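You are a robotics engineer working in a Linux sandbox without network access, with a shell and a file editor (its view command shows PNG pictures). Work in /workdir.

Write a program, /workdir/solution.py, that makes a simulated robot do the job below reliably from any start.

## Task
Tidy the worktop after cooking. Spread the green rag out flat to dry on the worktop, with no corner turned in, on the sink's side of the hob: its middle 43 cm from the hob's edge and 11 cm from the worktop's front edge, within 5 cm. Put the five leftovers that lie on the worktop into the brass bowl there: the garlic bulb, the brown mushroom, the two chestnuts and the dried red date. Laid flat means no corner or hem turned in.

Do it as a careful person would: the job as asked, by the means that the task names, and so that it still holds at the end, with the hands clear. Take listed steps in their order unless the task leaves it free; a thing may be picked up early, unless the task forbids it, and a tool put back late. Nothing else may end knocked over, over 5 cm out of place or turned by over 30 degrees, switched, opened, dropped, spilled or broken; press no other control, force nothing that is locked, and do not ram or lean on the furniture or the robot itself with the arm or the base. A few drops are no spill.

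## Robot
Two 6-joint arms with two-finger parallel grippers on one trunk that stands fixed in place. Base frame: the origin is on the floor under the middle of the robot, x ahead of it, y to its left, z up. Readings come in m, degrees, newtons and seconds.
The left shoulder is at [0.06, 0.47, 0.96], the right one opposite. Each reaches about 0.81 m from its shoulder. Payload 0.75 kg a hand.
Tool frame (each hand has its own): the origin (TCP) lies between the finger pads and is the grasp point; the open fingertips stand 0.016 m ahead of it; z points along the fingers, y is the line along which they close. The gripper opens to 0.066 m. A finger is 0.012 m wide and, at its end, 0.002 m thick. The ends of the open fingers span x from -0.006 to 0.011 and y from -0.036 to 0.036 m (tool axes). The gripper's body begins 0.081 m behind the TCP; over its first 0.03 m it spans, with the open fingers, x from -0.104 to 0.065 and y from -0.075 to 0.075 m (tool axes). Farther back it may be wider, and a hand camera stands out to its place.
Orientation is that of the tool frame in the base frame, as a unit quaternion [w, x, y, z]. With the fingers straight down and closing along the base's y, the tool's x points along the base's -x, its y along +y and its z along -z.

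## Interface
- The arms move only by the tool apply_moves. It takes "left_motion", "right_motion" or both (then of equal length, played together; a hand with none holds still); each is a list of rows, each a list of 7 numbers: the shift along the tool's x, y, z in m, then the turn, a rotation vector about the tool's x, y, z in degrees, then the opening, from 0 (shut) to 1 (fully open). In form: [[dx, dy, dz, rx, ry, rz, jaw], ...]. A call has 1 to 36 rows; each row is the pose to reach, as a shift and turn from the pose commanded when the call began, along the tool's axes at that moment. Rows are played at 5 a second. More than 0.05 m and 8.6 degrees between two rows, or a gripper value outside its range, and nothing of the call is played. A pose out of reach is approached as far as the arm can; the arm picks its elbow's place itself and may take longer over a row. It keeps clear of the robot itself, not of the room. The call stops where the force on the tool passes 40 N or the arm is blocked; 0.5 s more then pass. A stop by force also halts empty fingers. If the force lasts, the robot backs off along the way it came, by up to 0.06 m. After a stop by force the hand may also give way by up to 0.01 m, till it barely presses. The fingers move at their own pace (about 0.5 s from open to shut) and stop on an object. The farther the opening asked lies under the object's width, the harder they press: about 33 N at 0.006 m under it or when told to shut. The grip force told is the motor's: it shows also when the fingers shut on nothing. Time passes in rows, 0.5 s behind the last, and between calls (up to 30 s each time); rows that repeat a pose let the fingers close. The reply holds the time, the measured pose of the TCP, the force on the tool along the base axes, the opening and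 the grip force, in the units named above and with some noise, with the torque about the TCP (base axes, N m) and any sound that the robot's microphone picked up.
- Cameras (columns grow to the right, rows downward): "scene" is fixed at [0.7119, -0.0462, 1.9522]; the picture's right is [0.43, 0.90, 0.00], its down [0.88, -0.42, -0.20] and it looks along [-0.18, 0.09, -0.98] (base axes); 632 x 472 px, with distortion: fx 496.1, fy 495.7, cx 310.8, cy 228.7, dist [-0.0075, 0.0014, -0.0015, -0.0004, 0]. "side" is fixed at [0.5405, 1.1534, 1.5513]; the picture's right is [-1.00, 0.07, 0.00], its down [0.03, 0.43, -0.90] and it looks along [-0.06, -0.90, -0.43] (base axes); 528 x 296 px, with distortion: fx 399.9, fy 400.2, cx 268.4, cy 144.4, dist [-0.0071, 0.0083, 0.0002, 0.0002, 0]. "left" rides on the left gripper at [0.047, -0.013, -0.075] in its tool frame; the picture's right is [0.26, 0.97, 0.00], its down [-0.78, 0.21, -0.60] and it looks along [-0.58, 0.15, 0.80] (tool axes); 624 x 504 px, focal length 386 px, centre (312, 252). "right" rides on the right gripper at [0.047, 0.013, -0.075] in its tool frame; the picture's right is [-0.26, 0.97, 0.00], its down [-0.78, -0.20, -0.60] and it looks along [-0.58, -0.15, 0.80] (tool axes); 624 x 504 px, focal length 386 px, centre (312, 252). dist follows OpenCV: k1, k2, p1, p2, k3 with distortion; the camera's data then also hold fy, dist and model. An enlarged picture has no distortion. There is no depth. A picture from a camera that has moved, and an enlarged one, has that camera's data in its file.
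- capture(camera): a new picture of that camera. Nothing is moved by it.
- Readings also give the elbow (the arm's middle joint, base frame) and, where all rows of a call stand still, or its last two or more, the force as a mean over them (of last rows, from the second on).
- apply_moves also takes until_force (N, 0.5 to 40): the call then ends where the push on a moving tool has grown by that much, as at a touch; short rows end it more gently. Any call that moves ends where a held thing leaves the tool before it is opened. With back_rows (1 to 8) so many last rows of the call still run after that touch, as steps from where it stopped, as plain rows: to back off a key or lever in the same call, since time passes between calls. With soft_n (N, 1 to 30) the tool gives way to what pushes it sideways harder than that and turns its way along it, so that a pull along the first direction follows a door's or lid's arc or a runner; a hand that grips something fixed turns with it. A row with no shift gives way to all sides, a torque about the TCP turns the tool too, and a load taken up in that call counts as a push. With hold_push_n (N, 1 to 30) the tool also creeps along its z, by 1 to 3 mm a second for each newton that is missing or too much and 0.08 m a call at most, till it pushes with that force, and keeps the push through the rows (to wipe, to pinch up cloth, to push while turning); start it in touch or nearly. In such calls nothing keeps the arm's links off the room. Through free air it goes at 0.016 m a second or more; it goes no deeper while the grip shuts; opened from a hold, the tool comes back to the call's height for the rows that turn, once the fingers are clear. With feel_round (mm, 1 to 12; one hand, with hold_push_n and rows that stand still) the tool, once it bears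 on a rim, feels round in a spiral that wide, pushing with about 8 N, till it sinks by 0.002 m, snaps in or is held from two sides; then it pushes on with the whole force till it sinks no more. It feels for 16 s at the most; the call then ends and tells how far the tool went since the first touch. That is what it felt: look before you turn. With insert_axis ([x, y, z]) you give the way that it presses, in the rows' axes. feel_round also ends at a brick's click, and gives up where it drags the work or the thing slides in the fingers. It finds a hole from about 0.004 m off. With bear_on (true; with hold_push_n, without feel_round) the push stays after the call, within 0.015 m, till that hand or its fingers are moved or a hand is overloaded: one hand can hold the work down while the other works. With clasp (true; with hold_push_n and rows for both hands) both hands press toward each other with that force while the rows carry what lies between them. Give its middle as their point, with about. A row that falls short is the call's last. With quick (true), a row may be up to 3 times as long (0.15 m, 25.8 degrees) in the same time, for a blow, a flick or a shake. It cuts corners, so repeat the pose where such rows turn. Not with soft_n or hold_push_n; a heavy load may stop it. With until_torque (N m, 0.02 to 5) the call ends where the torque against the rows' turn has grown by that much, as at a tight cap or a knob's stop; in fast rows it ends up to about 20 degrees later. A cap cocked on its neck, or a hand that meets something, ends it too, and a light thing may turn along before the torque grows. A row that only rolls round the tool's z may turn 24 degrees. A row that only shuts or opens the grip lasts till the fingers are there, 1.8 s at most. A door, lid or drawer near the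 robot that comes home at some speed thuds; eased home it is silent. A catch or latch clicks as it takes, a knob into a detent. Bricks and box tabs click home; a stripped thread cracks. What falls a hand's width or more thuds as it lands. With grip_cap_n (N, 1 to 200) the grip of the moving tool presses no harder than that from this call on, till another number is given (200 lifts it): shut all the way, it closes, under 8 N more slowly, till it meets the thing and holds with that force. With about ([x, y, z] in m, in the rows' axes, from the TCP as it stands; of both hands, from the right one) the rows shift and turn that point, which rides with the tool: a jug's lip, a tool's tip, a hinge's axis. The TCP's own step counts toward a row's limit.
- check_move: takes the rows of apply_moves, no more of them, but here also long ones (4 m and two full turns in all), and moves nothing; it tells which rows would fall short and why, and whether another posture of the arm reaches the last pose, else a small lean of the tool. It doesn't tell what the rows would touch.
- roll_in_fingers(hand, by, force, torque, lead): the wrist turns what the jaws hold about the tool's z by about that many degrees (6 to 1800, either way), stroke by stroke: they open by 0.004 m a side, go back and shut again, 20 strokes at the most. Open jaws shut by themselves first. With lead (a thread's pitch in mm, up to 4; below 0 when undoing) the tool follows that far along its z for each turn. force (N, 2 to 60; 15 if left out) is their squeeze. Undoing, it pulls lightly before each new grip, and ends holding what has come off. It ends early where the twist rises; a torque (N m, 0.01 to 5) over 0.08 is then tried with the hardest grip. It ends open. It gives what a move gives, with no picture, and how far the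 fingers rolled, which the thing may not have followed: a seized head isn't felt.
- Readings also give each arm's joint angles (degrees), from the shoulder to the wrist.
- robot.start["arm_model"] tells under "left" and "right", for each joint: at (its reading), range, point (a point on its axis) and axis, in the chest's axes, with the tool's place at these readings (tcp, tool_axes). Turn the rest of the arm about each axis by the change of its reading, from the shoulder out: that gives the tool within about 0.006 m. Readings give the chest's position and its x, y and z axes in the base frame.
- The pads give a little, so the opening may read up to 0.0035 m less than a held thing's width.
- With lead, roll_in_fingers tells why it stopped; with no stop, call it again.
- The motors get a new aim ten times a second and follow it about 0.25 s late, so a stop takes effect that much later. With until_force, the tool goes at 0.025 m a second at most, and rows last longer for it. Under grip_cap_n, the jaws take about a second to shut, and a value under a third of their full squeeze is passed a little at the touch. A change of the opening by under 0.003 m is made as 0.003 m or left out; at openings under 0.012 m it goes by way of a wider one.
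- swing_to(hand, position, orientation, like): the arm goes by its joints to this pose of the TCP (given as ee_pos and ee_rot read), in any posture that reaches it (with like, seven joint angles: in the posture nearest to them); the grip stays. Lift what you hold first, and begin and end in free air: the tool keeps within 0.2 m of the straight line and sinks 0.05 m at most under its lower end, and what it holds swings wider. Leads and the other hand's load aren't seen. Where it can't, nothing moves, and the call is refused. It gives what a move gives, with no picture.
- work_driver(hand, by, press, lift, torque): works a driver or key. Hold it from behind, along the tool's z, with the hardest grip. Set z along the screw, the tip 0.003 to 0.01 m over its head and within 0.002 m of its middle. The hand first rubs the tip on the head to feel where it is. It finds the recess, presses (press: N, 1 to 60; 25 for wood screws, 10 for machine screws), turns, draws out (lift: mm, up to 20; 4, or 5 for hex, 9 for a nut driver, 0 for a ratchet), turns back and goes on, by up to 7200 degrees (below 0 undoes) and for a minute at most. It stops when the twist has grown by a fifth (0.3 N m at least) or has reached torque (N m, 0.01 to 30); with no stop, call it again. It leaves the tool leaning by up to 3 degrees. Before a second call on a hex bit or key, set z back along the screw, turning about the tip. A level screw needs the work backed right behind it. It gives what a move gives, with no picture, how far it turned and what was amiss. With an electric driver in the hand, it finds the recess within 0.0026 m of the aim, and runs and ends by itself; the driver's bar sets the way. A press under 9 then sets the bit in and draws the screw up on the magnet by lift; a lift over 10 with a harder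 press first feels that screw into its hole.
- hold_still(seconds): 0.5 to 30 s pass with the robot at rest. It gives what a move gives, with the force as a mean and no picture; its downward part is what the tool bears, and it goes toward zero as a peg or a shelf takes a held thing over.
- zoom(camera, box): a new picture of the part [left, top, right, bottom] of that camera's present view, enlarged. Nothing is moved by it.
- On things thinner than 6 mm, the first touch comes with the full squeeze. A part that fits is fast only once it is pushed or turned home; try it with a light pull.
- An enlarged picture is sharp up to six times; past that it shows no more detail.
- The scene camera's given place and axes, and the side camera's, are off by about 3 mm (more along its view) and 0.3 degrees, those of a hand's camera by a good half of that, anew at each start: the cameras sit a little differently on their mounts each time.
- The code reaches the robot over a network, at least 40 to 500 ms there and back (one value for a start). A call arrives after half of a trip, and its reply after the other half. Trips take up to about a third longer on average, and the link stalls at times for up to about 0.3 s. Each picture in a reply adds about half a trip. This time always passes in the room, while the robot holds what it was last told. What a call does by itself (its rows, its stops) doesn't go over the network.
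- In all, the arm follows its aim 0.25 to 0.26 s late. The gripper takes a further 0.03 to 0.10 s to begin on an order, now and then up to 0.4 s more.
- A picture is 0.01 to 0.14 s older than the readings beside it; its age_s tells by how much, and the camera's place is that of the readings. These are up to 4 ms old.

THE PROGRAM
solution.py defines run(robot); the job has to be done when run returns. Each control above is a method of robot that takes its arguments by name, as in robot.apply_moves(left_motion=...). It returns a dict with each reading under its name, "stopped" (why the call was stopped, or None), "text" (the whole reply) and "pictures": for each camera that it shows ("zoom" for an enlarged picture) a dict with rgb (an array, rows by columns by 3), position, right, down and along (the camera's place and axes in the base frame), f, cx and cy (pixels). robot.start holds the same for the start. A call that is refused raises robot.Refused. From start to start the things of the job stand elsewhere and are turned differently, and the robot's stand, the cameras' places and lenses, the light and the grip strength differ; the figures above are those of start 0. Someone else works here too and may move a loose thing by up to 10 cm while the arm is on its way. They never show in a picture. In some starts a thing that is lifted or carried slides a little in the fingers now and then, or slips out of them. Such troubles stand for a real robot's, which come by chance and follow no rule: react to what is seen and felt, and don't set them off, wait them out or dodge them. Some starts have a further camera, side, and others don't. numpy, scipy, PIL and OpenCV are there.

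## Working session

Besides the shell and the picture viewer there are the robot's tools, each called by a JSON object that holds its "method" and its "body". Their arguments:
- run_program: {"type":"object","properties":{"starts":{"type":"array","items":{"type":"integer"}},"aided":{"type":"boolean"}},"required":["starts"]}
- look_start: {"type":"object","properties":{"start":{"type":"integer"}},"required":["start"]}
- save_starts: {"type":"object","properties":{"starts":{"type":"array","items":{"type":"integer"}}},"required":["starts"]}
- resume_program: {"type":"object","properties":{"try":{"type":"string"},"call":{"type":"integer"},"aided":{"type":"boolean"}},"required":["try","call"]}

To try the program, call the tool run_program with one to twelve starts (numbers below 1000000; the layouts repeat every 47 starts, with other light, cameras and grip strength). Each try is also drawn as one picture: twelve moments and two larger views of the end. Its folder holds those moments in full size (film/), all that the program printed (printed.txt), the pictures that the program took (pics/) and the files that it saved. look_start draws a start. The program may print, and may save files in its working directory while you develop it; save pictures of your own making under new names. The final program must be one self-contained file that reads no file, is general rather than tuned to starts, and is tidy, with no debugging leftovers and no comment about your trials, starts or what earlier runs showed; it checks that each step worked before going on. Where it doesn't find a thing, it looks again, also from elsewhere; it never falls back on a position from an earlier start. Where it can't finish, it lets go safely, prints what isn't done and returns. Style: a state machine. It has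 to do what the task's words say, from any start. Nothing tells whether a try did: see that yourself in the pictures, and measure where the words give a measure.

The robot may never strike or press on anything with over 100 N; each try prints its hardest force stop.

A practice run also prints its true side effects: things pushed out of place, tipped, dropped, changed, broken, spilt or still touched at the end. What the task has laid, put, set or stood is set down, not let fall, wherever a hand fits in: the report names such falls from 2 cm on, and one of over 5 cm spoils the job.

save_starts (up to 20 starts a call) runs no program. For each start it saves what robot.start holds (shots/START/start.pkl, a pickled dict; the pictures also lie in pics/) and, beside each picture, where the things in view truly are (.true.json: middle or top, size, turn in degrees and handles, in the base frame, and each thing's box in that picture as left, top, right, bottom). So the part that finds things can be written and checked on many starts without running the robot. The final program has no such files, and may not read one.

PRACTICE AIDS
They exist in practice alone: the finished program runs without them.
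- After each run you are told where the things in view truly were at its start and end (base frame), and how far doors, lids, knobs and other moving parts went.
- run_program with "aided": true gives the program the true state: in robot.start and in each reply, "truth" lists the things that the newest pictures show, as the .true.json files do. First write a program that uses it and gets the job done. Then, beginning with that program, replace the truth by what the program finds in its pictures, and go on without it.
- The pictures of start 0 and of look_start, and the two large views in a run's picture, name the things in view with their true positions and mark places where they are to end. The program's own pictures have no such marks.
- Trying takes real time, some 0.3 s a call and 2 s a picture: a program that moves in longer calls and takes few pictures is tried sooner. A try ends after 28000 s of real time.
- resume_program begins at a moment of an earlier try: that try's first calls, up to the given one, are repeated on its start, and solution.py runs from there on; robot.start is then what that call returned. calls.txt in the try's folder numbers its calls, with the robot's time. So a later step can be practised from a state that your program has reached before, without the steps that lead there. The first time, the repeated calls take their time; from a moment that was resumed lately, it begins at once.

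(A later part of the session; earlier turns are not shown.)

```bash
cd /workdir && cat src/a_geometry.py src/b_sight.py
```

```text
"""Tidies the worktop: lays the rag out at its place, then puts the leftovers into the bowl."""
from collections import Counter
from dataclasses import dataclass

import cv2
import numpy as np
from scipy.optimize import least_squares
from scipy.spatial.transform import Rotation

HANDS = ("left", "right")
UP = np.array([0.0, 0.0, 1.0])
TOP = 0.88                  # height of the worktop


# ---------------------------------------------------------------- geometry

def rotation(vector):
    return Rotation.from_rotvec(vector).as_matrix()


def rotation_vector(matrix):
    return Rotation.from_matrix(matrix).as_rotvec()


def heading(degrees):
    return np.stack([np.cos(np.radians(degrees)), np.sin(np.radians(degrees))], axis=-1)


def bearing(way):
    return np.degrees(np.arctan2(way[..., 1], way[..., 0]))


def length(vectors):
    return np.linalg.norm(vectors, axis=-1)


def combinations(*choices):
    return [grid.ravel() for grid in np.meshgrid(*choices, indexing="ij")]


def tool_axes(yaw, tilt):
    """Fingers closing level, their tips leaning by tilt from straight down toward yaw."""
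    yaw, tilt = np.radians(np.broadcast_arrays(yaw, tilt))
    y = np.stack([-np.sin(yaw), np.cos(yaw), 0 * yaw], axis=-1)
    z = np.stack([np.sin(tilt) * np.cos(yaw), np.sin(tilt) * np.sin(yaw), -np.cos(tilt)], axis=-1)
    return np.stack([np.cross(y, z), y, z], axis=-1)


def between(start, goal, parts):
    """Places and axes at these parts of the way from one pose to another."""
    turn = rotation_vector(goal[1] @ start[1].T)
    return start[0] + np.outer(parts, goal[0] - start[0]), rotation(np.outer(parts, turn)) @ start[1]


def raised(pose, height):
    return pose[0] + height * UP, pose[1]


def above(xy, height):
    """The points that lie this high over places of the worktop."""
    return np.concatenate([xy, np.broadcast_to(TOP + np.asarray(height), np.shape(xy)[:-1])[..., None]], axis=-1)


def circle(centre, radius, count=36):
    return centre + radius * heading(np.arange(count) * 360 / count)


def hull(points):
    return cv2.convexHull(np.asarray(points, np.float32))[:, 0].astype(float)


def centroid(outline):
    moments = cv2.moments(np.float32(1000 * outline))
    return np.array([moments["m10"], moments["m01"]]) / moments["m00"] / 1000


def box(outline):
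    """The corners of the smallest rectangle round an outline."""
    return cv2.boxPoints(cv2.minAreaRect(np.float32(1000 * outline))) / 1000.0


def sides(outline):
    """The short and the long side of that rectangle, as vectors."""
    return sorted(np.diff(box(outline)[:3], axis=0), key=length)


def traced(outline, count):
    """Evenly spaced points round an outline."""
    loop = np.vstack([outline, outline[:1]])
    way = np.r_[0, np.cumsum(np.linalg.norm(np.diff(loop, axis=0), axis=1))]
    return np.stack([np.interp(np.arange(count) * way[-1] / count, way, part) for part in loop.T], axis=1)


def camera_axes(picture):
    return np.stack([picture["right"], picture["down"], picture["along"]], axis=1)


def moved_camera(picture, position, axes):
    return dict(picture, position=position, right=axes[:, 0], down=axes[:, 1], along=axes[:, 2])


def project(picture, points):
    """The pixels at which a picture shows points of the base frame."""
    local = (np.asarray(points, float) - picture["position"]) @ camera_axes(picture)
    depth = np.maximum(local[..., 2], 1e-3)
    x, y = local[..., 0] / depth, local[..., 1] / depth
    if picture.get("dist") is not None:
        k1, k2, p1, p2, k3 = picture["dist"]
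        r = x * x + y * y
        gain = 1 + r * (k1 + r * (k2 + r * k3))
        x, y = (x * gain + 2 * p1 * x * y + p2 * (r + 2 * x * x),
                y * gain + 2 * p2 * x * y + p1 * (r + 2 * y * y))
    return np.stack([picture["cx"] + picture["f"] * x,
                     picture["cy"] + picture.get("fy", picture["f"]) * y], axis=-1)


class Sheet:
    """A level grid over the worktop; rows run along x, columns along y."""

    def __init__(self, low, high, cell=0.001):
        self.low, self.cell = np.array(low, float), cell
        counts = np.round((np.array(high) - self.low) / cell).astype(int)
        self.xy = self.place(np.moveaxis(np.indices(counts), 0, -1))
        self.points = np.dstack([self.xy, np.full(counts, TOP)])

    def place(self, index):
        return self.low + self.cell * np.asarray(index, float)

    def index(self, xy):
        return np.round((np.asarray(xy) - self.low) / self.cell).astype(int)

    def read(self, grid, xy):
        """The values of a grid at these places; its rim stands for what lies beyond."""
        index = self.index(xy)
        return grid[index[..., 0].clip(0, grid.shape[0] - 1), index[..., 1].clip(0, grid.shape[1] - 1)]

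    def filled(self, outline):
        mask = np.zeros(self.xy.shape[:2], np.uint8)
        return cv2.fillConvexPoly(mask, self.index(outline)[:, ::-1].astype(np.int32), 1) > 0

    def distances(self, xy):
        return np.hypot(self.xy[..., 0] - xy[0], self.xy[..., 1] - xy[1])

    def view(self, picture, image):
        """An image of the picture's seen from straight above, where it is valid, and the pixels used."""
        pixels = project(picture, self.points).astype(np.float32)
        seen = np.all((pixels > 1) & (pixels < np.array(image.shape[1::-1]) - 2), axis=-1)
        return cv2.remap(image, pixels, None, cv2.INTER_LINEAR), seen, pixels


def disc(radius):
    return cv2.getStructuringElement(cv2.MORPH_ELLIPSE, (2 * radius + 1, 2 * radius + 1))


def opened(mask, radius):
    return cv2.morphologyEx(mask.astype(np.uint8), cv2.MORPH_OPEN, disc(radius)) > 0


def closed(mask, radius):
    return cv2.morphologyEx(mask.astype(np.uint8), cv2.MORPH_CLOSE, disc(radius)) > 0


def grown(mask, radius):
    return cv2.dilate(mask.astype(np.uint8), disc(radius)) > 0


def depths(mask):
    """How many cells deep each cell lies in a mask."""
    return cv2.distanceTransform(mask.astype(np.uint8), cv2.DIST_L2, cv2.DIST_MASK_PRECISE)


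def largest(mask):
    count, labels, stats, _ = cv2.connectedComponentsWithStats(mask.astype(np.uint8))
    return labels == 1 + np.argmax(stats[1:, cv2.CC_STAT_AREA]) if count > 1 else mask


def best_match(mask, pattern):
    """The cell at which a pattern of weights gathers most of a mask, and how much."""
    score = cv2.filter2D(mask.astype(np.float32), -1, pattern.astype(np.float32), borderType=cv2.BORDER_CONSTANT)
    plateau = largest(score > score.max() - 0.03)
    return np.argwhere(plateau).mean(axis=0), score.max()


def blurred(image, sigma):
    return cv2.GaussianBlur(np.asarray(image, np.float32), (0, 0), sigma)


def gray(picture):
    return cv2.cvtColor(picture["rgb"], cv2.COLOR_RGB2GRAY)


# ---------------------------------------------------------------- what lies where

@dataclass(frozen=True)
class Kind:
    """What a sort of thing is like; radii and heights in metres."""
    name: str
    colour: str
    inner: float            # radius of a disc that fits into its outline
    outer: float            # radius of one that holds it
    waist: float            # height at which it is widest
    height: float
    count: int = 1
    grip: float = 9         # newtons


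RAG = Kind("rag", "green", 0.05, 0.09, 0.002, 0.004)
BOWL = Kind("bowl", "brass", 0.062, 0.062, 0.056, 0.056)
DATE = Kind("date", "red", 0.009, 0.018, 0.008, 0.017)
MUSHROOM = Kind("mushroom", "brown", 0.022, 0.028, 0.012, 0.015, grip=5)
CHESTNUT = Kind("chestnut", "maroon", 0.013, 0.021, 0.009, 0.019, count=2)
GARLIC = Kind("garlic", "pink", 0.020, 0.030, 0.017, 0.040)
LEFTOVERS = (DATE, MUSHROOM, CHESTNUT, GARLIC)

RAG_FROM_HOB, RAG_FROM_FRONT = 0.43, 0.11
RAG_SIZE = (0.1, 0.147)
HOB_RIM, HOB_HEIGHT = 0.015, 0.018                      # of the frame round the hob's glass
STEM_RADIUS, STEM_TOP = 0.006, 0.034                    # of the mushroom, lying on its cap
BOWL_INSIDE = ([0.026, 0.038, 0.048, 0.054, 0.059], [0.006, 0.012, 0.024, 0.037, 0.056])   # radii, heights
HEAP_TOP = 0.024                                        # of small things in the bowl


@dataclass(eq=False)
class Thing:
    kind: Kind
    outline: np.ndarray
    base: float = 0.0       # height of what it rests on
    stem: np.ndarray = None

    @property
    def centre(self):
        return centroid(self.outline)

    def moved(self, centre, turn=0.0):
        def carried(points):
            return centre + (points - self.centre) @ heading([turn, turn + 90])

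        return Thing(self.kind, carried(self.outline), stem=None if self.stem is None else carried(self.stem))

    def ring(self, beyond):
        """Points round its waist, this far beyond its outline."""
        rays = traced(self.outline, 60) - self.centre
        return above(self.centre + rays * (1 + beyond / length(rays))[:, None], self.base + self.kind.waist)

    def underside(self):
        """Points on its lower half, taken as rounded."""
        rings = [(1.0, 1.0, 16), (0.9, 0.55, 16), (0.7, 0.25, 12), (0.35, 0.03, 6)]
        return np.vstack([above(self.centre + share * (traced(self.outline, count) - self.centre),
                                self.base + rise * self.kind.waist) for share, rise, count in rings])


class NotSeen(Exception):
    """Something that the job needs isn't in the pictures."""


def balanced(picture):
    """A picture's colours as shares of the worktop's white, with burnt-out channels made up."""
    smooth = blurred(picture["rgb"], 0.8)
    limit = 0.98 * np.percentile(smooth[::2, ::2], 99.9, axis=(0, 1))
    view, seen, _ = Sheet((0.52, -0.4), (0.8, 0.4), 0.002).view(picture, smooth)
    greenish = view @ [-0.59, 1, -0.59] > 0
    pale = view[seen & (view.min(axis=-1) > 0.68 * view.max(axis=-1)) & np.all(view < limit, axis=-1) & ~greenish]
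    if len(pale) < 50:
        raise NotSeen("the worktop")
    white = np.median(pale[pale[:, 1] >= np.median(pale[:, 1])], axis=0)
    shares = smooth / white
    return np.where(smooth > limit, shares.max(axis=-1, keepdims=True), shares)


def mosaic(sheet, pictures):
    """Balanced pictures from one place, seen from straight above; the sharpest prevails."""
    total, weights = 0.0, 1e-9
    for picture in pictures:
        view, seen, _ = sheet.view(picture, balanced(picture))
        weight = np.float32(picture["f"] / 500) ** 6 * seen[..., None]
        total, weights = total + weight * view, weights + weight
    return np.float32(total / weights)


def colour_masks(image):
    """Where a balanced image shows each colour of the job."""
    hue, saturation, value = cv2.split(cv2.cvtColor(image, cv2.COLOR_RGB2HSV))
    hue = (hue + 60) % 360 - 60
    pale = (saturation < 0.14) & (value > 0.35)
    # This mix of channels is blind to the speckles and to shadows, which are brownish.
    pinkness = blurred(image @ [1.0, -1.6, 0.6] / np.maximum(value, 0.2), 1)
    around = cv2.medianBlur(np.uint8(128 + np.clip(1000 * pinkness * pale, -100, 100)), 121) / 1000 - 0.128

    def tint(first, last, least, most=1.0):
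        return (first <= hue) & (hue < last) & (least <= saturation) & (saturation <= most) & (value > 0.12)

    return {"green": tint(115, 195, 0.1, 0.45) & (value > 0.45),
            "brass": tint(28, 56, 0.48),
            "red": tint(-20, 5, 0.28),
            "maroon": tint(5, 21, 0.22),
            "brown": tint(21, 32, 0.22, 0.5),
            "warm": tint(-20, 45, 0.2),
            "redder than brass": (hue < 34) & (saturation > 0.2),
            "pink": pale & (pinkness - around > 0.022) & (-40 < hue) & (hue < 50),
            "pale": pale,
            "plain": pale & (value > 0.6),
            "cream": (saturation < 0.25) & (value > 0.75),
            "dark": (0 < value) & (value < 0.35)}


class Worktop:
    """The corner between the worktop's front edge and the hob's edge, with the ways from it."""

    def __init__(self, picture):
        sheet = Sheet((0.33, -0.7), (0.85, 0.7), 0.002)
        image = mosaic(sheet, [picture])
        self.find_front(sheet, image)
        self.find_hob(sheet, colour_masks(image))

    def find_front(self, sheet, image):
        """The straight line along which the floor gives way to something white."""
        whiteness = np.minimum(image.min(axis=-1), 1)
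        rise = np.clip(np.roll(whiteness, -1, axis=0) - np.roll(whiteness, 1, axis=0), -0.5, 0.5)
        rise *= ~grown(whiteness == 0, 3)
        offsets, lengths, turns = np.arange(0.37, 0.65, 0.001), np.arange(-0.45, 0.45, 0.004), np.arange(-15, 15, 0.1)
        scores = np.array([sheet.read(rise, np.c_[offsets, 0 * offsets][:, None] + np.outer(lengths, heading(90 + turn))).mean(axis=1)
                           for turn in turns])
        turn, offset = np.unravel_index(np.argmax(blurred(scores, 1)), scores.shape)
        if scores.max() < 0.06:
            raise NotSeen("the worktop's front edge")
        self.corner = np.array([offsets[offset], 0.0])
        self.inward, self.along = heading(turns[turn]), heading(90 + turns[turn])

    def find_hob(self, sheet, masks):
        """Seen from the bare stretch, the hob is the nearest band of dark glass."""
        lengths = np.arange(-0.7, 0.7, 0.002)
        strip = self.place(np.arange(0.07, 0.2, 0.004)[:, None], lengths[None, :])
        glass, bare = (opened(sheet.read(masks[colour], strip).mean(axis=0, keepdims=True) > 0.7, 6)[0]
                       for colour in ("dark", "plain"))
        if not (glass.any() and bare.any()):
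            raise NotSeen("the hob")
        middle = np.median(lengths[bare])
        edge = min(lengths[glass], key=lambda length: abs(length - middle))
        self.corner += self.along * edge
        self.along *= np.sign(middle - edge)
        self.corner += self.along * HOB_RIM

    def measured(self, xy):
        """How far places lie behind the front edge and from the hob."""
        return (xy - self.corner) @ np.array([self.inward, self.along]).T

    def place(self, depth, length):
        return self.corner + np.multiply.outer(depth, self.inward) + np.multiply.outer(length, self.along)

    def area(self, depths, lengths):
        return np.array([self.place(depth, length) for depth in depths for length in lengths])


class Scene:
    """The things that pictures taken from one place show on the worktop."""

    def __init__(self, worktop, sheet, pictures):
        self.worktop, self.sheet, self.eye = worktop, sheet, pictures[0]["position"]
        self.masks = colour_masks(mosaic(sheet, pictures))
        self.on_top = worktop.measured(sheet.xy)[..., 0] > 0
        self.bowl, bowl_mask = self.find_bowl()
        self.rag, rag_mask = self.find_rag()
        self.bare = largest(opened(closed(self.masks["plain"], 5) | grown(rag_mask | bowl_mask, 10), 10)) & self.on_top
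        zone = self.sheet.filled(hull(sheet.xy[self.bare])) & (depths(~self.bare) < 40)
        self.loose = self.find_leftovers(LEFTOVERS, grown(zone, 12) & ~grown(bowl_mask, 1), 0.0)
        # In the bowl the small things form a heap, on which the big ones rest.
        heap = opened(closed(opened(self.masks["redder than brass"] & (depths(bowl_mask) > 20), 1), 3), 4)
        self.heap = self.true_places(sheet.xy[heap], HEAP_TOP)
        self.gathered = self.find_leftovers((MUSHROOM, GARLIC), depths(bowl_mask) > 4, 0.75 * HEAP_TOP)
        for thing in self.loose:
            self.bare |= grown(sheet.filled(thing.outline), 12) & self.on_top

    @property
    def things(self):
        """All that stands on the worktop itself."""
        return [thing for thing in (self.bowl, self.rag, *self.loose) if thing is not None]

    def adopt(self, thing):
        """Takes in a thing that was seen from elsewhere, and tells whether it is new."""
        if any(other.kind is not RAG and length(other.centre - thing.centre) < other.kind.outer
               or other.kind is thing.kind and thing.kind.count == 1 for other in self.things):
            return False
        if thing.kind is BOWL:
            self.bowl = thing
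        elif thing.kind is RAG:
            self.rag = thing
        else:
            self.loose.append(thing)
        return True

    def true_places(self, xy, height):
        """Where points this high are, that seem to lie at these places of the worktop."""
        return xy + (self.eye[:2] - xy) * height / (self.eye[2] - TOP)

    def find_bowl(self):
        radius = BOWL.outer / (1 - BOWL.height / (self.eye[2] - TOP)) / self.sheet.cell
        reach = np.arange(-int(radius) - 6, int(radius) + 7)
        beyond = np.hypot(*np.meshgrid(reach, reach)) - radius
        inside, outside = (-6 < beyond) & (beyond < 0), (0 <= beyond) & (beyond < 5)
        index, score = best_match(self.masks["brass"], inside / inside.sum() - outside / outside.sum())
        if score < 0.35:
            return None, np.zeros_like(self.on_top)
        seen_at = self.sheet.place(index)
        bowl = Thing(BOWL, circle(self.true_places(seen_at, BOWL.height), BOWL.outer))
        return bowl, self.sheet.distances(seen_at) < radius * self.sheet.cell + 0.001

    def find_rag(self):
        mask = largest(opened(self.masks["green"], 3))
        if mask.sum() < 3000:
            return None, mask
        return Thing(RAG, self.true_places(hull(self.sheet.xy[mask]), RAG.height)), mask

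    def find_leftovers(self, kinds, zone, base):
        things, warm = [], opened(closed(self.masks["warm"] & self.on_top, 2), 3)
        for kind in kinds:
            # A wooden floor has the mushroom's colour.
            own = self.masks[kind.colour] & (self.on_top | (kind is not MUSHROOM or base > 0))
            for _ in range(kind.count):
                pattern = disc(round(kind.inner / self.sheet.cell))
                index, share = best_match(own & zone, pattern / pattern.sum())
                if share < 0.4:
                    break
                near = self.sheet.distances(self.sheet.place(index)) < kind.outer + 0.003
                body = largest(opened(closed((own | warm & (kind is CHESTNUT)) & near & zone, 3), 3))
                if body.sum() < 0.5 * pattern.sum():
                    break
                outline = hull(self.sheet.xy[grown(body, 1)])
                if length(sides(outline)[0]) < 1.4 * kind.inner:
                    break
                things.append(Thing(kind, self.true_places(outline, base + kind.waist), base))
                footprint = self.sheet.filled(outline)
                zone = zone & ~footprint
                if kind is MUSHROOM:
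                    things[-1].stem = self.find_stem(things[-1], footprint)
        return things

    def find_stem(self, mushroom, cap):
        """Where the stem stands, if it points up."""
        end = largest(opened(self.masks["cream"] & (depths(cap) > 4), 2))
        if end.sum() < 20:
            return None
        top = self.true_places(self.sheet.xy[end].mean(axis=0), mushroom.base + STEM_TOP)
        return (top + mushroom.centre) / 2 if np.linalg.norm(top - mushroom.centre) < 0.008 else None


def lies_flat(rag):
    """Whether the rag has its full size and fills the corners of the rectangle round it."""
    gaps = length(box(rag.outline)[:, None] - traced(rag.outline, 300)).min(axis=1)
    DEBUG("rag corner gaps", (gaps * 1000).round(1), length(np.array(sides(rag.outline))).round(3))
    return gaps.max() < 0.011 and np.all(length(np.array(sides(rag.outline))) > np.subtract(RAG_SIZE, 0.01))


def fingers_in(masks):
    return grown(opened(masks["dark"], 8), 4)


def in_full_view(thing, picture):
    """Whether neither the rim of a hand's picture nor the fingers cut off a part of a thing."""
    free = np.pad(~fingers_in(colour_masks(np.float32(balanced(picture))))[1:-1, 1:-1], 1)
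    columns, rows = np.clip(project(picture, thing.ring(0.004)), 0, np.array(free.shape[::-1]) - 1).astype(int).T
    return free[rows, columns].mean() > 0.9


def still_there(thing, picture, load=None):
    """Whether a picture shows a thing just inside its outline, where neither the fingers nor their load hide it."""
    masks = colour_masks(np.float32(balanced(picture)))
    own = masks[thing.kind.colour]
    if thing.kind not in (RAG, GARLIC):
        own = own | ~masks["pale"] & ~masks["dark"]
    hidden = fingers_in(masks)
    if load is not None:
        hidden |= cv2.fillConvexPoly(np.zeros(own.shape, np.uint8), np.int32(hull(project(picture, load))), 1) > 0
    pixels = project(picture, thing.ring(-0.009 if thing.kind is GARLIC else -0.005)).round().astype(int)
    columns, rows = pixels[np.all((pixels >= 0) & (pixels < own.shape[::-1]), axis=1)].T
    absent = (~closed(own, 6) & ~hidden)[rows, columns]
    DEBUG("still there", thing.kind.name, len(rows), "hidden", hidden[rows, columns].sum(), "absent", absent.sum())
    return absent.sum() <= 0.3 * len(rows)
```

```bash
cd /workdir && cat src/c_speckles.py src/d_arm.py; cat t_plan.py lib.py t_rel.py; head -50 /tmp/p1.txt | cut -c1-220
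```

```text
# ---------------------------------------------------------------- where a hand truly is

class SpeckleMap:
    """The worktop's speckles as the scene camera sees them; locates a hand's camera on them."""

    PATCH, STRIDE = 14, 14

    def __init__(self, sheet, pictures):
        self.sheet = sheet
        total, weights = 0.0, 1e-9
        for picture in pictures:
            view, seen, _ = sheet.view(picture, gray(picture))
            weight = (picture["f"] / 1000) ** 4
            total, weights = total + weight * self.speckles(view, seen), weights + weight * seen
        self.pattern = (total / weights).astype(np.float32)

    @staticmethod
    def speckles(view, seen):
        fine, coarse = (blurred(view * seen, s) / (blurred(seen, s) + 1e-4) for s in (1, 6))
        return (fine - coarse) / (coarse + 10) * seen

    def matches(self, picture, reach):
        """Points of the worktop and the pixels that show them, sought within reach cells."""
        image = blurred(gray(picture), 0.8)
        fingers = grown(opened(blurred(image, 2) < 0.4 * np.percentile(image, 85), 10), 4)
        view, seen, pixels = self.sheet.view(picture, image)
        rays = self.sheet.points - picture["position"]
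        seen &= self.sheet.view(picture, fingers.astype(np.uint8))[0] == 0
        seen &= np.sum(rays ** 2, axis=-1) < 0.003 * picture["f"] * -rays[..., 2]
        pattern, half = self.speckles(view, seen), self.PATCH
        whole = cv2.erode(seen.astype(np.uint8), np.ones((2 * half + 1,) * 2), borderValue=0)
        points, shown = [], []
        for i, j in np.argwhere(whole[::self.STRIDE, ::self.STRIDE]) * self.STRIDE:
            patch = pattern[i - half:i + half + 1, j - half:j + half + 1]
            if patch.std() < 0.015:
                continue
            a, b = max(0, i - half - reach), max(0, j - half - reach)
            area = self.pattern[a:i + half + reach + 1, b:j + half + reach + 1]
            score = cv2.matchTemplate(area, patch, cv2.TM_CCOEFF_NORMED)
            _, best, _, (v, u) = cv2.minMaxLoc(score)
            if best < 0.5 or not (0 < u < score.shape[0] - 1 and 0 < v < score.shape[1] - 1):
                continue
            before = np.array([score[u - 1, v], score[u, v - 1]])
            after = np.array([score[u + 1, v], score[u, v + 1]])
            peak = [a + half + u, b + half + v] + (after - before) / (4 * best - 2 * (before + after) + 1e-9)
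            points.append(above(self.sheet.place(peak), 0.0))
            shown.append(pixels[i, j])
        return np.array(points), np.array(shown, float)

    @staticmethod
    def fitted(picture, points, pixels):
        sights = np.c_[(pixels - [picture["cx"], picture["cy"]]) / picture["f"], np.ones(len(pixels))]
        sights = sights / np.linalg.norm(sights, axis=1, keepdims=True) @ camera_axes(picture).T

        def misses(change):
            rays = points - picture["position"] - change[:3]
            lengths = np.linalg.norm(rays, axis=1, keepdims=True)
            return ((sights @ rotation(change[3:]).T - rays / lengths) / (0.0004 / lengths + 0.001)).ravel()

        change = least_squares(misses, np.zeros(6), loss="cauchy", x_scale=[0.01] * 3 + [0.05] * 3).x
        return moved_camera(picture, picture["position"] + change[:3],
                            rotation(change[3:]) @ camera_axes(picture))

    def locate(self, picture, reach):
        """The picture with its camera's true pose, or None if the speckles don't match."""
        for reach, tolerance in ((reach, 8), (8, 3), (6, 2.5)):
            points, pixels = self.matches(picture, reach)
            if len(points) < 16:
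                return None
            _, agree = cv2.findHomography(points[:, :2] * 1000, pixels, cv2.RANSAC, tolerance)
            if agree is None or agree.sum() < 12:
                return None
            before, agree = picture, agree.ravel() > 0
            picture = self.fitted(picture, points[agree], pixels[agree])
            DEBUG("   locate", reach, len(points), agree.sum(), (length(picture["position"] - before["position"]) * 1000).round(1))
            if tolerance < 8 and length(picture["position"] - before["position"]) < 0.001:
                break
        return picture if agree.sum() >= max(30, 0.7 * len(points)) else None

# ---------------------------------------------------------------- the arms

JOINTS = [0, 1, 3, 4, 5, 6]
FULL_OPENING = 0.066
LINK, WRIST_TO_TCP = 0.303, 0.2     # lengths of upper arm and forearm, and of the hand
MOST_STRETCH = 0.584                # from shoulder to wrist; beyond it friction reads like a collision


class Halted(Exception):
    """A move ended before its last row."""


class Arm:
    """One arm, moved in true poses: it allows for its joints' friction and their misreading."""

    def __init__(self, robot, hand):
        self.robot, self.hand = robot, hand
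        model, chest = robot.start["arm_model"][hand], np.array(robot.start["chest position"])
        self.rest = np.radians(model["at"])[JOINTS]
        self.pivots = np.array(model["point"])[JOINTS] + chest
        self.axes = np.array(model["axis"])[JOINTS]
        self.axes /= np.linalg.norm(self.axes, axis=1, keepdims=True)
        self.rest_place = np.array(model["tcp"]) + chest
        self.rest_axes = Rotation.from_matrix(np.transpose(model["tool_axes"])).as_matrix()
        self.shoulder = self.pivots[1]
        self.excess, self.ways = np.zeros(6), np.zeros(6)
        # What the reading misses: six joint angles and a shift, with their covariance.
        self.error = np.zeros(9)
        self.doubt = np.diag(np.r_[np.radians([0.5, 0.7, 0.7, 4, 3, 3]), [0.005] * 3] ** 2)
        self.jaw = FULL_OPENING
        place, axes = self.read(robot.start)
        self.command, self.command_guessed = self.hanging_from(), False
        camera = robot.start["pictures"][hand]
        self.mount, self.aim = axes.T @ (camera["position"] - place), axes.T @ camera_axes(camera)
        self.sighted_at = None

    def distance(self, places):
        return length(places[..., :2] - self.shoulder[:2])

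    def bearing(self, places):
        return bearing(places[..., :2] - self.shoulder[:2])

    def posture(self, places, axes):
        """How far the wrist is from the shoulder, and by how many degrees it bends down."""
        wrist = places - self.error[6:] - WRIST_TO_TCP * axes[..., 2] - self.shoulder
        stretch = length(wrist)
        forearm = np.arcsin(wrist[..., 2] / stretch) - np.arccos(np.minimum(stretch / (2 * LINK), 1))
        ahead = np.sum(axes[..., :2, 2] * wrist[..., :2], axis=-1) / length(wrist[..., :2])
        return stretch, np.degrees(forearm - np.arctan2(axes[..., 2, 2], ahead))

    def within_reach(self, place, axes):
        """The place, drawn level toward the shoulder if the arm would be too straight there."""
        wrist = place - self.error[6:] - WRIST_TO_TCP * axes[:, 2] - self.shoulder
        beyond = max(0.0, 1 - np.sqrt((MOST_STRETCH + 0.004) ** 2 - wrist[2] ** 2) / length(wrist[:2]))
        return place - beyond * wrist * [1, 1, 0]

    def holds(self):
        return self.jaw == 0 and self.opening > 0.004

    def lead(self, angles, ways):
        """How far the command must lead joints that turn these ways, against weight and friction."""
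        place, axes, _ = self.forward(angles)
        out = self.distance(place - WRIST_TO_TCP * axes[:, 2]) - 0.5
        sag = [0.04, -1.42 - 5.3 * out, 0.05, -0.19, -0.17, 0.1]
        friction = [0.16, 1.18 + 0.8 * out, 0.55, 0.11, 0.28, 0.18]
        return np.radians(sag + ways * friction)

    def hanging_from(self):
        """The command from which the arm would have sagged to where it is."""
        return self.forward(self.angles + np.radians([0, -0.55, 0, 0, 0, 0]))[:2]

    def forward(self, angles):
        """The tool's place, its axes and the Jacobian at these joint angles."""
        turn, shift, axes, pivots = np.eye(3), np.zeros(3), [], []
        for joint, axis, pivot in zip(rotation(self.axes * (angles - self.rest)[:, None]), self.axes, self.pivots):
            axes.append(turn @ axis)
            pivots.append(turn @ pivot + shift)
            shift, turn = shift + turn @ (pivot - joint @ pivot), turn @ joint
        place = turn @ self.rest_place + shift
        return place, turn @ self.rest_axes, np.c_[np.cross(axes, place - np.array(pivots)), axes].T

    def inverse(self, place, axes, angles):
        for _ in range(30):
            at, turned, jacobian = self.forward(angles)
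            miss = np.r_[place - at, rotation_vector(axes @ turned.T)]
            if np.abs(miss).max() < 1e-5:
                break
            step = np.linalg.solve(jacobian.T @ jacobian + 1e-5 * np.eye(6), jacobian.T @ miss)
            angles = angles + step * min(1.0, 0.3 / np.abs(step).max())
            angles[2] = max(angles[2], np.radians(12))
        return angles

    def read(self, reply):
        w, x, y, z = reply[self.hand + "_ee_rot"]
        pose = np.array(reply[self.hand + "_ee_pos"]), Rotation.from_quat([x, y, z, w]).as_matrix()
        self.angles = self.inverse(*pose, np.radians(reply[self.hand + "_joint angles"])[JOINTS])
        self.opening = reply[self.hand + "_opening"]
        self.reply = reply  # DEBUG
        return pose

    @property
    def lag(self):
        """How far each joint trails its command."""
        return np.clip(self.inverse(*self.command, self.angles) - self.angles, -0.09, 0.09)

    @property
    def pose(self):
        place, axes, _ = self.forward(self.angles + self.error[:6])
        return place + self.error[6:], axes

    def pose_behind(self, picture):
        axes = Rotation.from_matrix(camera_axes(picture) @ self.aim.T).as_matrix()
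        return picture["position"] - axes @ self.mount, axes

    def look(self, speckles):
        """Corrects the arm's pose from its camera, and gives the picture."""
        picture = self.robot.capture(camera=self.hand)["pictures"][self.hand]
        self.angles = self.inverse(*self.pose_behind(picture), self.angles)
        place, axes = self.pose
        expected = moved_camera(picture, place + axes @ self.mount, axes @ self.aim)
        for reach in (50,) if self.sighted_at is None else (14, 40):
            found = speckles.locate(expected, reach)
            if found is not None:
                DEBUG("look", self.hand, self.pose_behind(found)[0].round(4), "surprise mm", ((self.pose_behind(found)[0] - place) * 1000).round(1), "deg", np.degrees(axes.T @ rotation_vector(self.pose_behind(found)[1] @ axes.T)).round(1))
                self.correct(*self.pose_behind(found))
                return found
        DEBUG("look", self.hand, "FAILED")
        return expected

    def correct(self, true_place, true_axes):
        """A Kalman update of the reading's error."""
        drift = 0.0 if self.sighted_at is None else 0.3 + min(1.0, length(self.angles - self.sighted_at))
        self.doubt += np.diag((drift * np.r_[np.radians([0.1, 0.1, 0.1, 0.6, 0.4, 0.4]), [0.001] * 3]) ** 2)
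        noise = np.diag(np.r_[[0.0002] * 3, [0.001] * 3] ** 2)
        before = self.error
        for _ in range(3):
            place, axes, jacobian = self.forward(self.angles + self.error[:6])
            effect = np.c_[jacobian, np.eye(6, 3)]
            miss = np.r_[true_place - place - self.error[6:], rotation_vector(true_axes @ axes.T)]
            gain = self.doubt @ effect.T @ np.linalg.inv(effect @ self.doubt @ effect.T + noise)
            self.error = before + gain @ (miss + effect @ (self.error - before))
        self.doubt = self.doubt - gain @ effect @ self.doubt
        self.sighted_at = self.angles

    def course(self, poses, pace):
        """The joints' readings, row by row, along true poses; the rows get shorter toward the end."""
        poses = [self.pose, *poses]
        steps = [max(length(b[0] - a[0]), 0.2 * length(rotation_vector(b[1] @ a[1].T)), 1e-6)
                 for a, b in zip(poses, poses[1:])]
        way, marks, step = np.r_[0, np.cumsum(steps)], [sum(steps)], 0.003
        while marks[0] > 1.3 * step:
            marks.insert(0, marks[0] - step)
            step = min(1.7 * step, pace)
        angles, course = self.angles + self.error[:6], []
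        for mark in marks:
            leg = min(np.searchsorted(way, mark), len(steps)) - 1
            (place,), (axes,) = between(poses[leg], poses[leg + 1], [(mark - way[leg]) / steps[leg]])
            angles = self.inverse(self.within_reach(place, axes) - self.error[6:], axes, angles)
            course.append(angles - self.error[:6])
        return course

    def commands(self, course):
        """The poses to command, a row apart at most, for the joints to follow a course; and their last ways."""
        reached, lag, ways, commands = self.angles, self.lag, self.ways, [self.command]
        for angles in course:
            moving = np.abs(angles - reached) > np.radians(0.1)
            ways = np.where(moving, np.sign(angles - reached), ways)
            # What a joint lacked last time still holds if it goes on the same way.
            fading = np.exp(-length(angles - self.angles) / 0.5) * (ways == self.ways)
            lag = np.where(moving, self.lead(angles, ways) + fading * self.excess, lag)
            reached = np.where(moving, angles, reached)
            last, goal = commands[-1], self.forward(reached + lag)[:2]
            size = max(length(goal[0] - last[0]) / 0.046, length(rotation_vector(goal[1] @ last[1].T)) / np.radians(8))
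            commands += zip(*between(last, goal, np.linspace(0, 1, int(size) + 2)[1:]))
        return commands[1:], ways

    def move(self, *poses, pace=0.03, jaw=None, touching=False):
        """Goes through true poses, pace metres a row, with the fingers told to open by jaw."""
        self.jaw = self.jaw if jaw is None else jaw
        course = self.course(poses, pace)
        before = self.angles  # DEBUG
        commands, self.ways = self.commands(course)
        commands.append(commands[-1])
        for first in range(0, len(commands), 36):
            self.send(commands[first:first + 36])
        self.excess = np.clip(self.lag - self.lead(self.angles, self.ways), -0.012, 0.012) * (not touching)
        DEBUG("move", self.hand, len(commands), "t", self.reply["t"], "miss mm", ((self.forward(self.angles)[0] - self.forward(course[-1])[0]) * 1000).round(1), "ways", self.ways.astype(int), "travel", np.degrees(self.angles - before).round(1), "excess", np.degrees(self.lag - self.lead(self.angles, self.ways)).round(2), "J3", np.degrees(self.angles[2]).round(), "minJ5", np.degrees(np.min(course, axis=0)[4]).round(), "F", self.reply[self.hand + "_wrist_force"], "jaw", self.opening, self.reply[self.hand + "_finger_force"])

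    def settle(self, pose, tolerance):
        """Creeps to a pose close by, a second time if it stays too far off, and tells how far off it ends."""
        for _ in range(2):
            self.move(pose, pace=0.005, touching=True)
            miss = length(self.pose[0] - pose[0])
            if miss < tolerance:
                break
        DEBUG("settle miss", ((self.pose[0] - pose[0]) * 1000).round(1))
        return miss

    def rest(self):
        """Goes out of the cameras' way; after that long move the joints' lead tells the command."""
        side = np.sign(self.shoulder[1])
        self.move((np.array([0.25, 0.25 * side, 1.08]), tool_axes(-30 * side, 0)), pace=0.04)
        if self.command_guessed:
            self.command = self.forward(self.angles + self.lead(self.angles, self.ways))[:2]
            self.command_guessed, self.excess = False, np.zeros(6)

    def grip(self, jaw, **options):
        self.jaw = jaw
        self.send([self.command] * 3, **options)
        DEBUG("grip", self.hand, jaw, "t", self.reply["t"], "jaw", self.opening, self.reply[self.hand + "_finger_force"])

    def send(self, commands, **options):
        place, axes = self.command
        rows = [[*(axes.T @ (to - place)), *np.degrees(rotation_vector(axes.T @ to_axes)), self.jaw / FULL_OPENING]
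                for to, to_axes in commands]
        reply = self.robot.apply_moves(**{self.hand + "_motion": np.array(rows).tolist()}, **options)
        self.read(reply)
        if reply["stopped"]:
            DEBUG("STOPPED", reply["stopped"], "| TEXT", reply["text"].replace("\n", " ; ")[:600])
            self.command, self.command_guessed, self.excess = self.hanging_from(), True, np.zeros(6)
            raise Halted(reply["stopped"])
        self.command = commands[-1]
from lib import *
import lib,json,sys,time,types
from t_see import see
lib.DEBUG=lambda *a:None
def show(T):
    g=T.grasp;R=T.release
    return f"{g.thing.kind.name[:1]}:{g.arm.hand[0]}{'B' if T.into_bowl else 'w'} t{g.tilt} s{g.arm.posture(*g.pose)[0]*1000-500:.0f} c{T.cost:.0f}"
for s in sys.argv[1:]:
    d=pickle.load(open(f'shots/{s}/start.pkl','rb'));sc=see([d['pictures']['scene']]);sc.gathered=[];sc.heap=sc.heap[:0]
    arms=[Arm(types.SimpleNamespace(start=d),h) for h in HANDS];t0=time.time();o=[]
    def do(T):
        o.append(show(T));g=T.grasp;th=g.thing;c=T.release[0]+T.release[1]@g.in_tool(above(th.centre,th.kind.waist))
        n=th.moved(c[:2],bearing(T.release[1][:,1])-90-g.yaw);sc.loose.remove(th)
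        if T.into_bowl: n.base=max(.006,c[2]-TOP-th.kind.waist-.008);sc.gathered.append(n);o[-1]+=f' h{(c[2]-TOP-th.kind.waist)*1000:.0f}'
        else: sc.loose.append(n);o[-1]+=f' @{(sc.worktop.measured(c[:2])*1000).round().astype(int)}'
    for k in range(4):
        P=Planner(sc,arms,[]);S=P.next_slide()
        if S is None: o.append('NOSLIDE');break
        B=P.in_the_way(S.laid)
        if not B:
            tip=S.end[0]+S.end[1]@TIP
            o.append(f'rag t{np.degrees(np.arccos(-S.end[1][2,2])):.0f} press{((tip[:2]-S.laid.centre)*1000).round().astype(int)} sh{((sc.worktop.measured(S.laid.centre)-[.11,.43])*1000).round().astype(int)}');sc.rag=S.laid;break
        T=P.set_aside(B[0],P.swept(S.laid))
        if T is None: o.append('NOASIDE');break
        do(T)
    for k in range(10):
        if not sc.loose: break
        T=Planner(sc,arms,[]).next_transfer()
        if T is None: o.append('STUCK '+str([t.kind.name for t in sc.loose]));break
        do(T)
    print(s,(sc.worktop.corner-[.473,-.342]).round(2),f'{time.time()-t0:.0f}s',' | '.join(o),flush=True)
import glob
exec(''.join(open(f).read() for f in sorted(glob.glob('/workdir/src/[a-y]_*.py')))+open('/workdir/src/z_debug.py').read())
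import re,glob,sys,numpy as np,ast
from collections import defaultdict
out=defaultdict(list)
N={'date':'jujube','garlic':'bulb'}
for f in sorted(sum([glob.glob(f'runs/{p}*/debug.txt') for p in sys.argv[1:]],[])):
    plan=None;miss=[];prev=None;n=0
    for l in open(f):
        m=re.match(r'PLAN (\w+) \w+ bowl at \[(.*?)\].*release \[(.*?)\]',l)
        if m: plan=(m[1],np.array(m[2].split(),float),np.array(m[3].split(),float));miss=[]
        elif l.startswith('PLAN'): plan=None
        m=re.match(r'settle miss \[(.*?)\]',l)
        if m: miss.append(np.array(m[1].split(),float))
        if l.startswith('TRUTH'):
            T=ast.literal_eval(l[6:])
            if plan and len(miss)==2 and prev:
                k=N.get(plan[0],plan[0]); was=min((t for t in prev if t[0]==k),key=lambda t:np.hypot(t[1]-plan[1][0],t[2]-plan[1][1]))
                c=[t for t in T if t[0]==k]
                if c:
                    now=min(c,key=lambda t:np.hypot(t[1]-plan[2][0],t[2]-plan[2][1]))
                    n+=plan[0]=='chestnut'
                    z=was[3]+plan[2][2]+miss[1][2]/1000-plan[1][2]-miss[0][2]/1000
                    out[plan[0]+(str(n) if plan[0]=='chestnut' else '')].append(f'{miss[1][2]:.0f}/{(z-now[3])*1000:.0f}/{(now[3]-.88)*1000:.0f}')
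            plan=None;prev=T
print('miss/fall/final height')
for k,v in out.items(): print(k,' '.join(v))
0 [0.01 0.01] 2s m:lw t32 s66 c5 @[ 32 338] | rag t36 press[ -3 -30] sh[0 0] | d:rB t0 s-4 c2 h10 | c:rB t44 s59 c5 h19 | c:rB t52 s81 c8 h26 | m:rB t40 s59 c4 h32 | g:rB t20 s53 c5 h41
1 [-0.  0.] 3s m:lw t36 s55 c5 @[ 32 330] | rag t32 press[ -4 -30] sh[0 0] | d:rB t0 s-16 c2 h10 | c:rB t40 s65 c4 h18 | c:rB t52 s75 c7 h29 | m:rB t40 s55 c5 h38 | g:rB t12 s67 c5 h41
2 [ 0.01 -0.1 ] 1s m:rw t40 s71 c4 @[ 56 106] | rag t40 press[-11  -8] sh[-10   0] | d:rB t0 s-37 c2 h9 | c:rB t24 s49 c3 h21 | c:rB t32 s60 c4 h24 | m:rB t0 s20 c2 h30 | g:rB t8 s57 c4 h38
3 [-0. -0.] 2s m:lw t48 s59 c6 @[ 32 330] | rag t36 press[ -3 -30] sh[0 0] | d:rB t0 s-15 c2 h10 | c:rB t40 s60 c4 h19 | c:rB t52 s67 c6 h30 | m:rB t36 s62 c5 h39 | g:rB t12 s47 c5 h42
4 [ 0.   -0.04] 1s m:rw t44 s69 c4 @[ 64 114] | rag t40 press[-12 -19] sh[0 0] | d:rB t0 s-25 c2 h9 | c:rB t32 s59 c3 h20 | c:rB t44 s61 c5 h20 | m:rB t0 s43 c2 h24 | g:rB t8 s48 c4 h34
5 [ 0. -0.] 3s m:rw t40 s60 c3 @[ 64 114] | rag t36 press[ -4 -30] sh[0 0] | d:rB t0 s-10 c2 h10 | c:rB t44 s56 c4 h21 | m:rB t4 s45 c2 h24 | c:lw t28 s-33 c5 @[ 32 354] | c:rB t40 s59 c5 h33 | g:rB t16 s54 c4 h42
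6 [-0.  0.] 2s m:lw t48 s72 c7 @[ 32 330] | rag t32 press[ -4 -30] sh[0 0] | d:rB t0 s-15 c2 h10 | c:rB t44 s55 c4 h19 | c:rB t52 s71 c7 h30 | m:rB t36 s56 c5 h39 | g:rB t12 s37 c5 h42
7 [0.   0.01] 2s m:lw t32 s59 c4 @[ 32 338] | rag t36 press[ -3 -30] sh[0 0] | d:rB t0 s-5 c2 h10 | c:rB t44 s58 c5 h20 | c:rB t52 s80 c8 h29 | m:rB t40 s59 c5 h38 | g:rB t8 s54 c5 h40
8 [-0.  0.] 2s m:lw t44 s69 c6 @[ 32 338] | rag t32 press[ -3 -30] sh[0 0] | d:rB t0 s-13 c2 h10 | c:rB t40 s63 c5 h19 | c:rB t52 s72 c7 h29 | m:rB t40 s60 c5 h38 | g:rB t12 s60 c5 h42
9 [ 0.   -0.04] 2s m:rw t48 s81 c6 @[104 130] | rag t40 press[-12 -19] sh[0 0] | d:rB t0 s-27 c2 h9 | c:rB t32 s58 c4 h19 | c:rB t44 s62 c5 h26 | m:rB t8 s55 c3 h33 | g:rB t24 s80 c8 h38
10 [ 0.01 -0.05] 1s m:rw t32 s59 c3 @[ 56 130] | rag t44 press[-12 -19] sh[0 0] | d:rB t0 s-23 c2 h9 | c:rB t32 s59 c3 h20 | c:rB t44 s61 c5 h26 | m:rB t8 s24 c3 h36 | g:rB t8 s51 c5 h40
11 [ 0. -0.] 2s m:lw t36 s47 c5 @[ 32 330] | rag t36 press[ -4 -30] sh[0 0] | d:rB t0 s-11 c2 h10 | c:rB t44 s53 c4 h19 | c:rB t52 s74 c7 h29 | m:rB t40 s58 c5 h38 | g:rB t12 s59 c5 h41
12 [ 0.01 -0.1 ] 1s m:rw t44 s65 c4 @[120  58] | rag t40 press[-12  -8] sh[-10   0] | d:rB t0 s-34 c2 h10 | c:rB t24 s56 c3 h18 | c:rB t36 s53 c4 h27 | m:rB t4 s58 c3 h33 | g:rB t0 s34 c4 h40
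13 [ 0.05 -0.04] 2s m:lw t48 s53 c7 @[ 32 330] | rag t40 press[-21  -8] sh[0 0] | d:rB t0 s20 c2 h10 | c:rB t40 s65 c5 h20 | c:rB t52 s70 c7 h30 | m:rB t40 s56 c5 h40 | g:rB t20 s26 c6 h45
14 [ 0.05 -0.05] 2s m:rw t48 s83 c7 @[ 72 114] | rag t40 press[-21  -8] sh[0 0] | d:rB t0 s11 c2 h10 | c:rB t40 s55 c4 h19 | c:rB t48 s70 c6 h29 | m:rB t8 s58 c3 h39 | g:rB t20 s59 c5 h44
15 [ 0.01 -0.04] 1s m:rw t40 s69 c4 @[ 80 114] | rag t40 press[-12 -19] sh[0 0] | d:rB t0 s-19 c2 h9 | c:rB t32 s62 c4 h19 | c:rB t44 s64 c5 h28 | m:rB t4 s50 c3 h39 | g:rB t16 s54 c4 h42
16 [0.01 0.05] 7s m:lw t24 s50 c6 @[ 32 338] | rag t28 press[ -3 -30] sh[0 0] | d:rB t0 s13 c3 h11 | c:rB t48 s83 c8 h25 | c:lB t0 s39 c8 h41 | m:lB t24 s55 c6 h50 | g:rw t36 s59 c3 @[ 88 106] | g:rw t12 s53 c1 @[72 82] 
17 [0.   0.05] 5s m:lw t32 s60 c6 @[ 32 330] | rag t28 press[ -4 -30] sh[0 0] | d:rB t0 s12 c3 h12 | c:rB t52 s74 c8 h25 | c:lB t0 s40 c8 h42 | m:lB t24 s55 c6 h45 | g:rw t8 s50 c1 @[72 74] | g:rw t12 s30 c2 @[88 90] | g
18 [0.   0.05] 3s m:lw t32 s58 c6 @[ 32 330] | rag t28 press[ -4 -30] sh[0 0] | d:rB t0 s13 c3 h10 | c:rB t52 s76 c8 h25 | c:lB t0 s34 c8 h43 | m:lB t24 s52 c6 h52 | g:rw t16 s48 c2 @[80 90] | g:rB t8 s56 c5 h53
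19 [-0.  0.] 2s m:lw t32 s64 c5 @[ 32 330] | rag t32 press[ -3 -30] sh[0 0] | d:rB t0 s-11 c2 h10 | c:rB t40 s66 c4 h20 | c:rB t52 s75 c7 h27 | m:rB t36 s58 c5 h33 | g:rB t16 s51 c4 h41
20 [-0.  0.] 2s m:lw t36 s60 c5 @[ 32 330] | rag t32 press[ -4 -30] sh[0 0] | d:rB t0 s-14 c2 h10 | c:rB t40 s62 c4 h19 | c:rB t52 s71 c7 h30 | m:rB t36 s55 c5 h39 | g:rB t0 s45 c4 h41
21 [-0.    0.04] 6s m:lw t24 s43 c5 @[ 32 330] | rag t28 press[ -4 -30] sh[0 0] | d:rB t0 s8 c3 h10 | c:rB t52 s68 c7 h25 | c:lB t0 s38 c7 h40 | m:lB t24 s58 c6 h50 | g:rw t12 s60 c3 @[80 90] | g:rw t8 s52 c2 @[88 66] | 
22 [-0.   -0.05] 1s m:rw t48 s62 c4 @[168  58] | rag t36 press[-12 -19] sh[0 0] | d:rB t0 s-32 c2 h9 | c:rB t32 s54 c3 h20 | c:rB t44 s56 c5 h26 | m:rB t16 s57 c3 h35 | g:rB t0 s39 c5 h41
23 [-0.  0.] 2s m:lw t36 s62 c5 @[ 32 330] | rag t32 press[ -4 -30] sh[0 0] | d:rB t0 s-16 c2 h10 | c:rB t40 s61 c5 h21 | c:rB t52 s70 c6 h27 | m:rB t40 s57 c4 h31 | g:rB t36 s63 c6 h36
```

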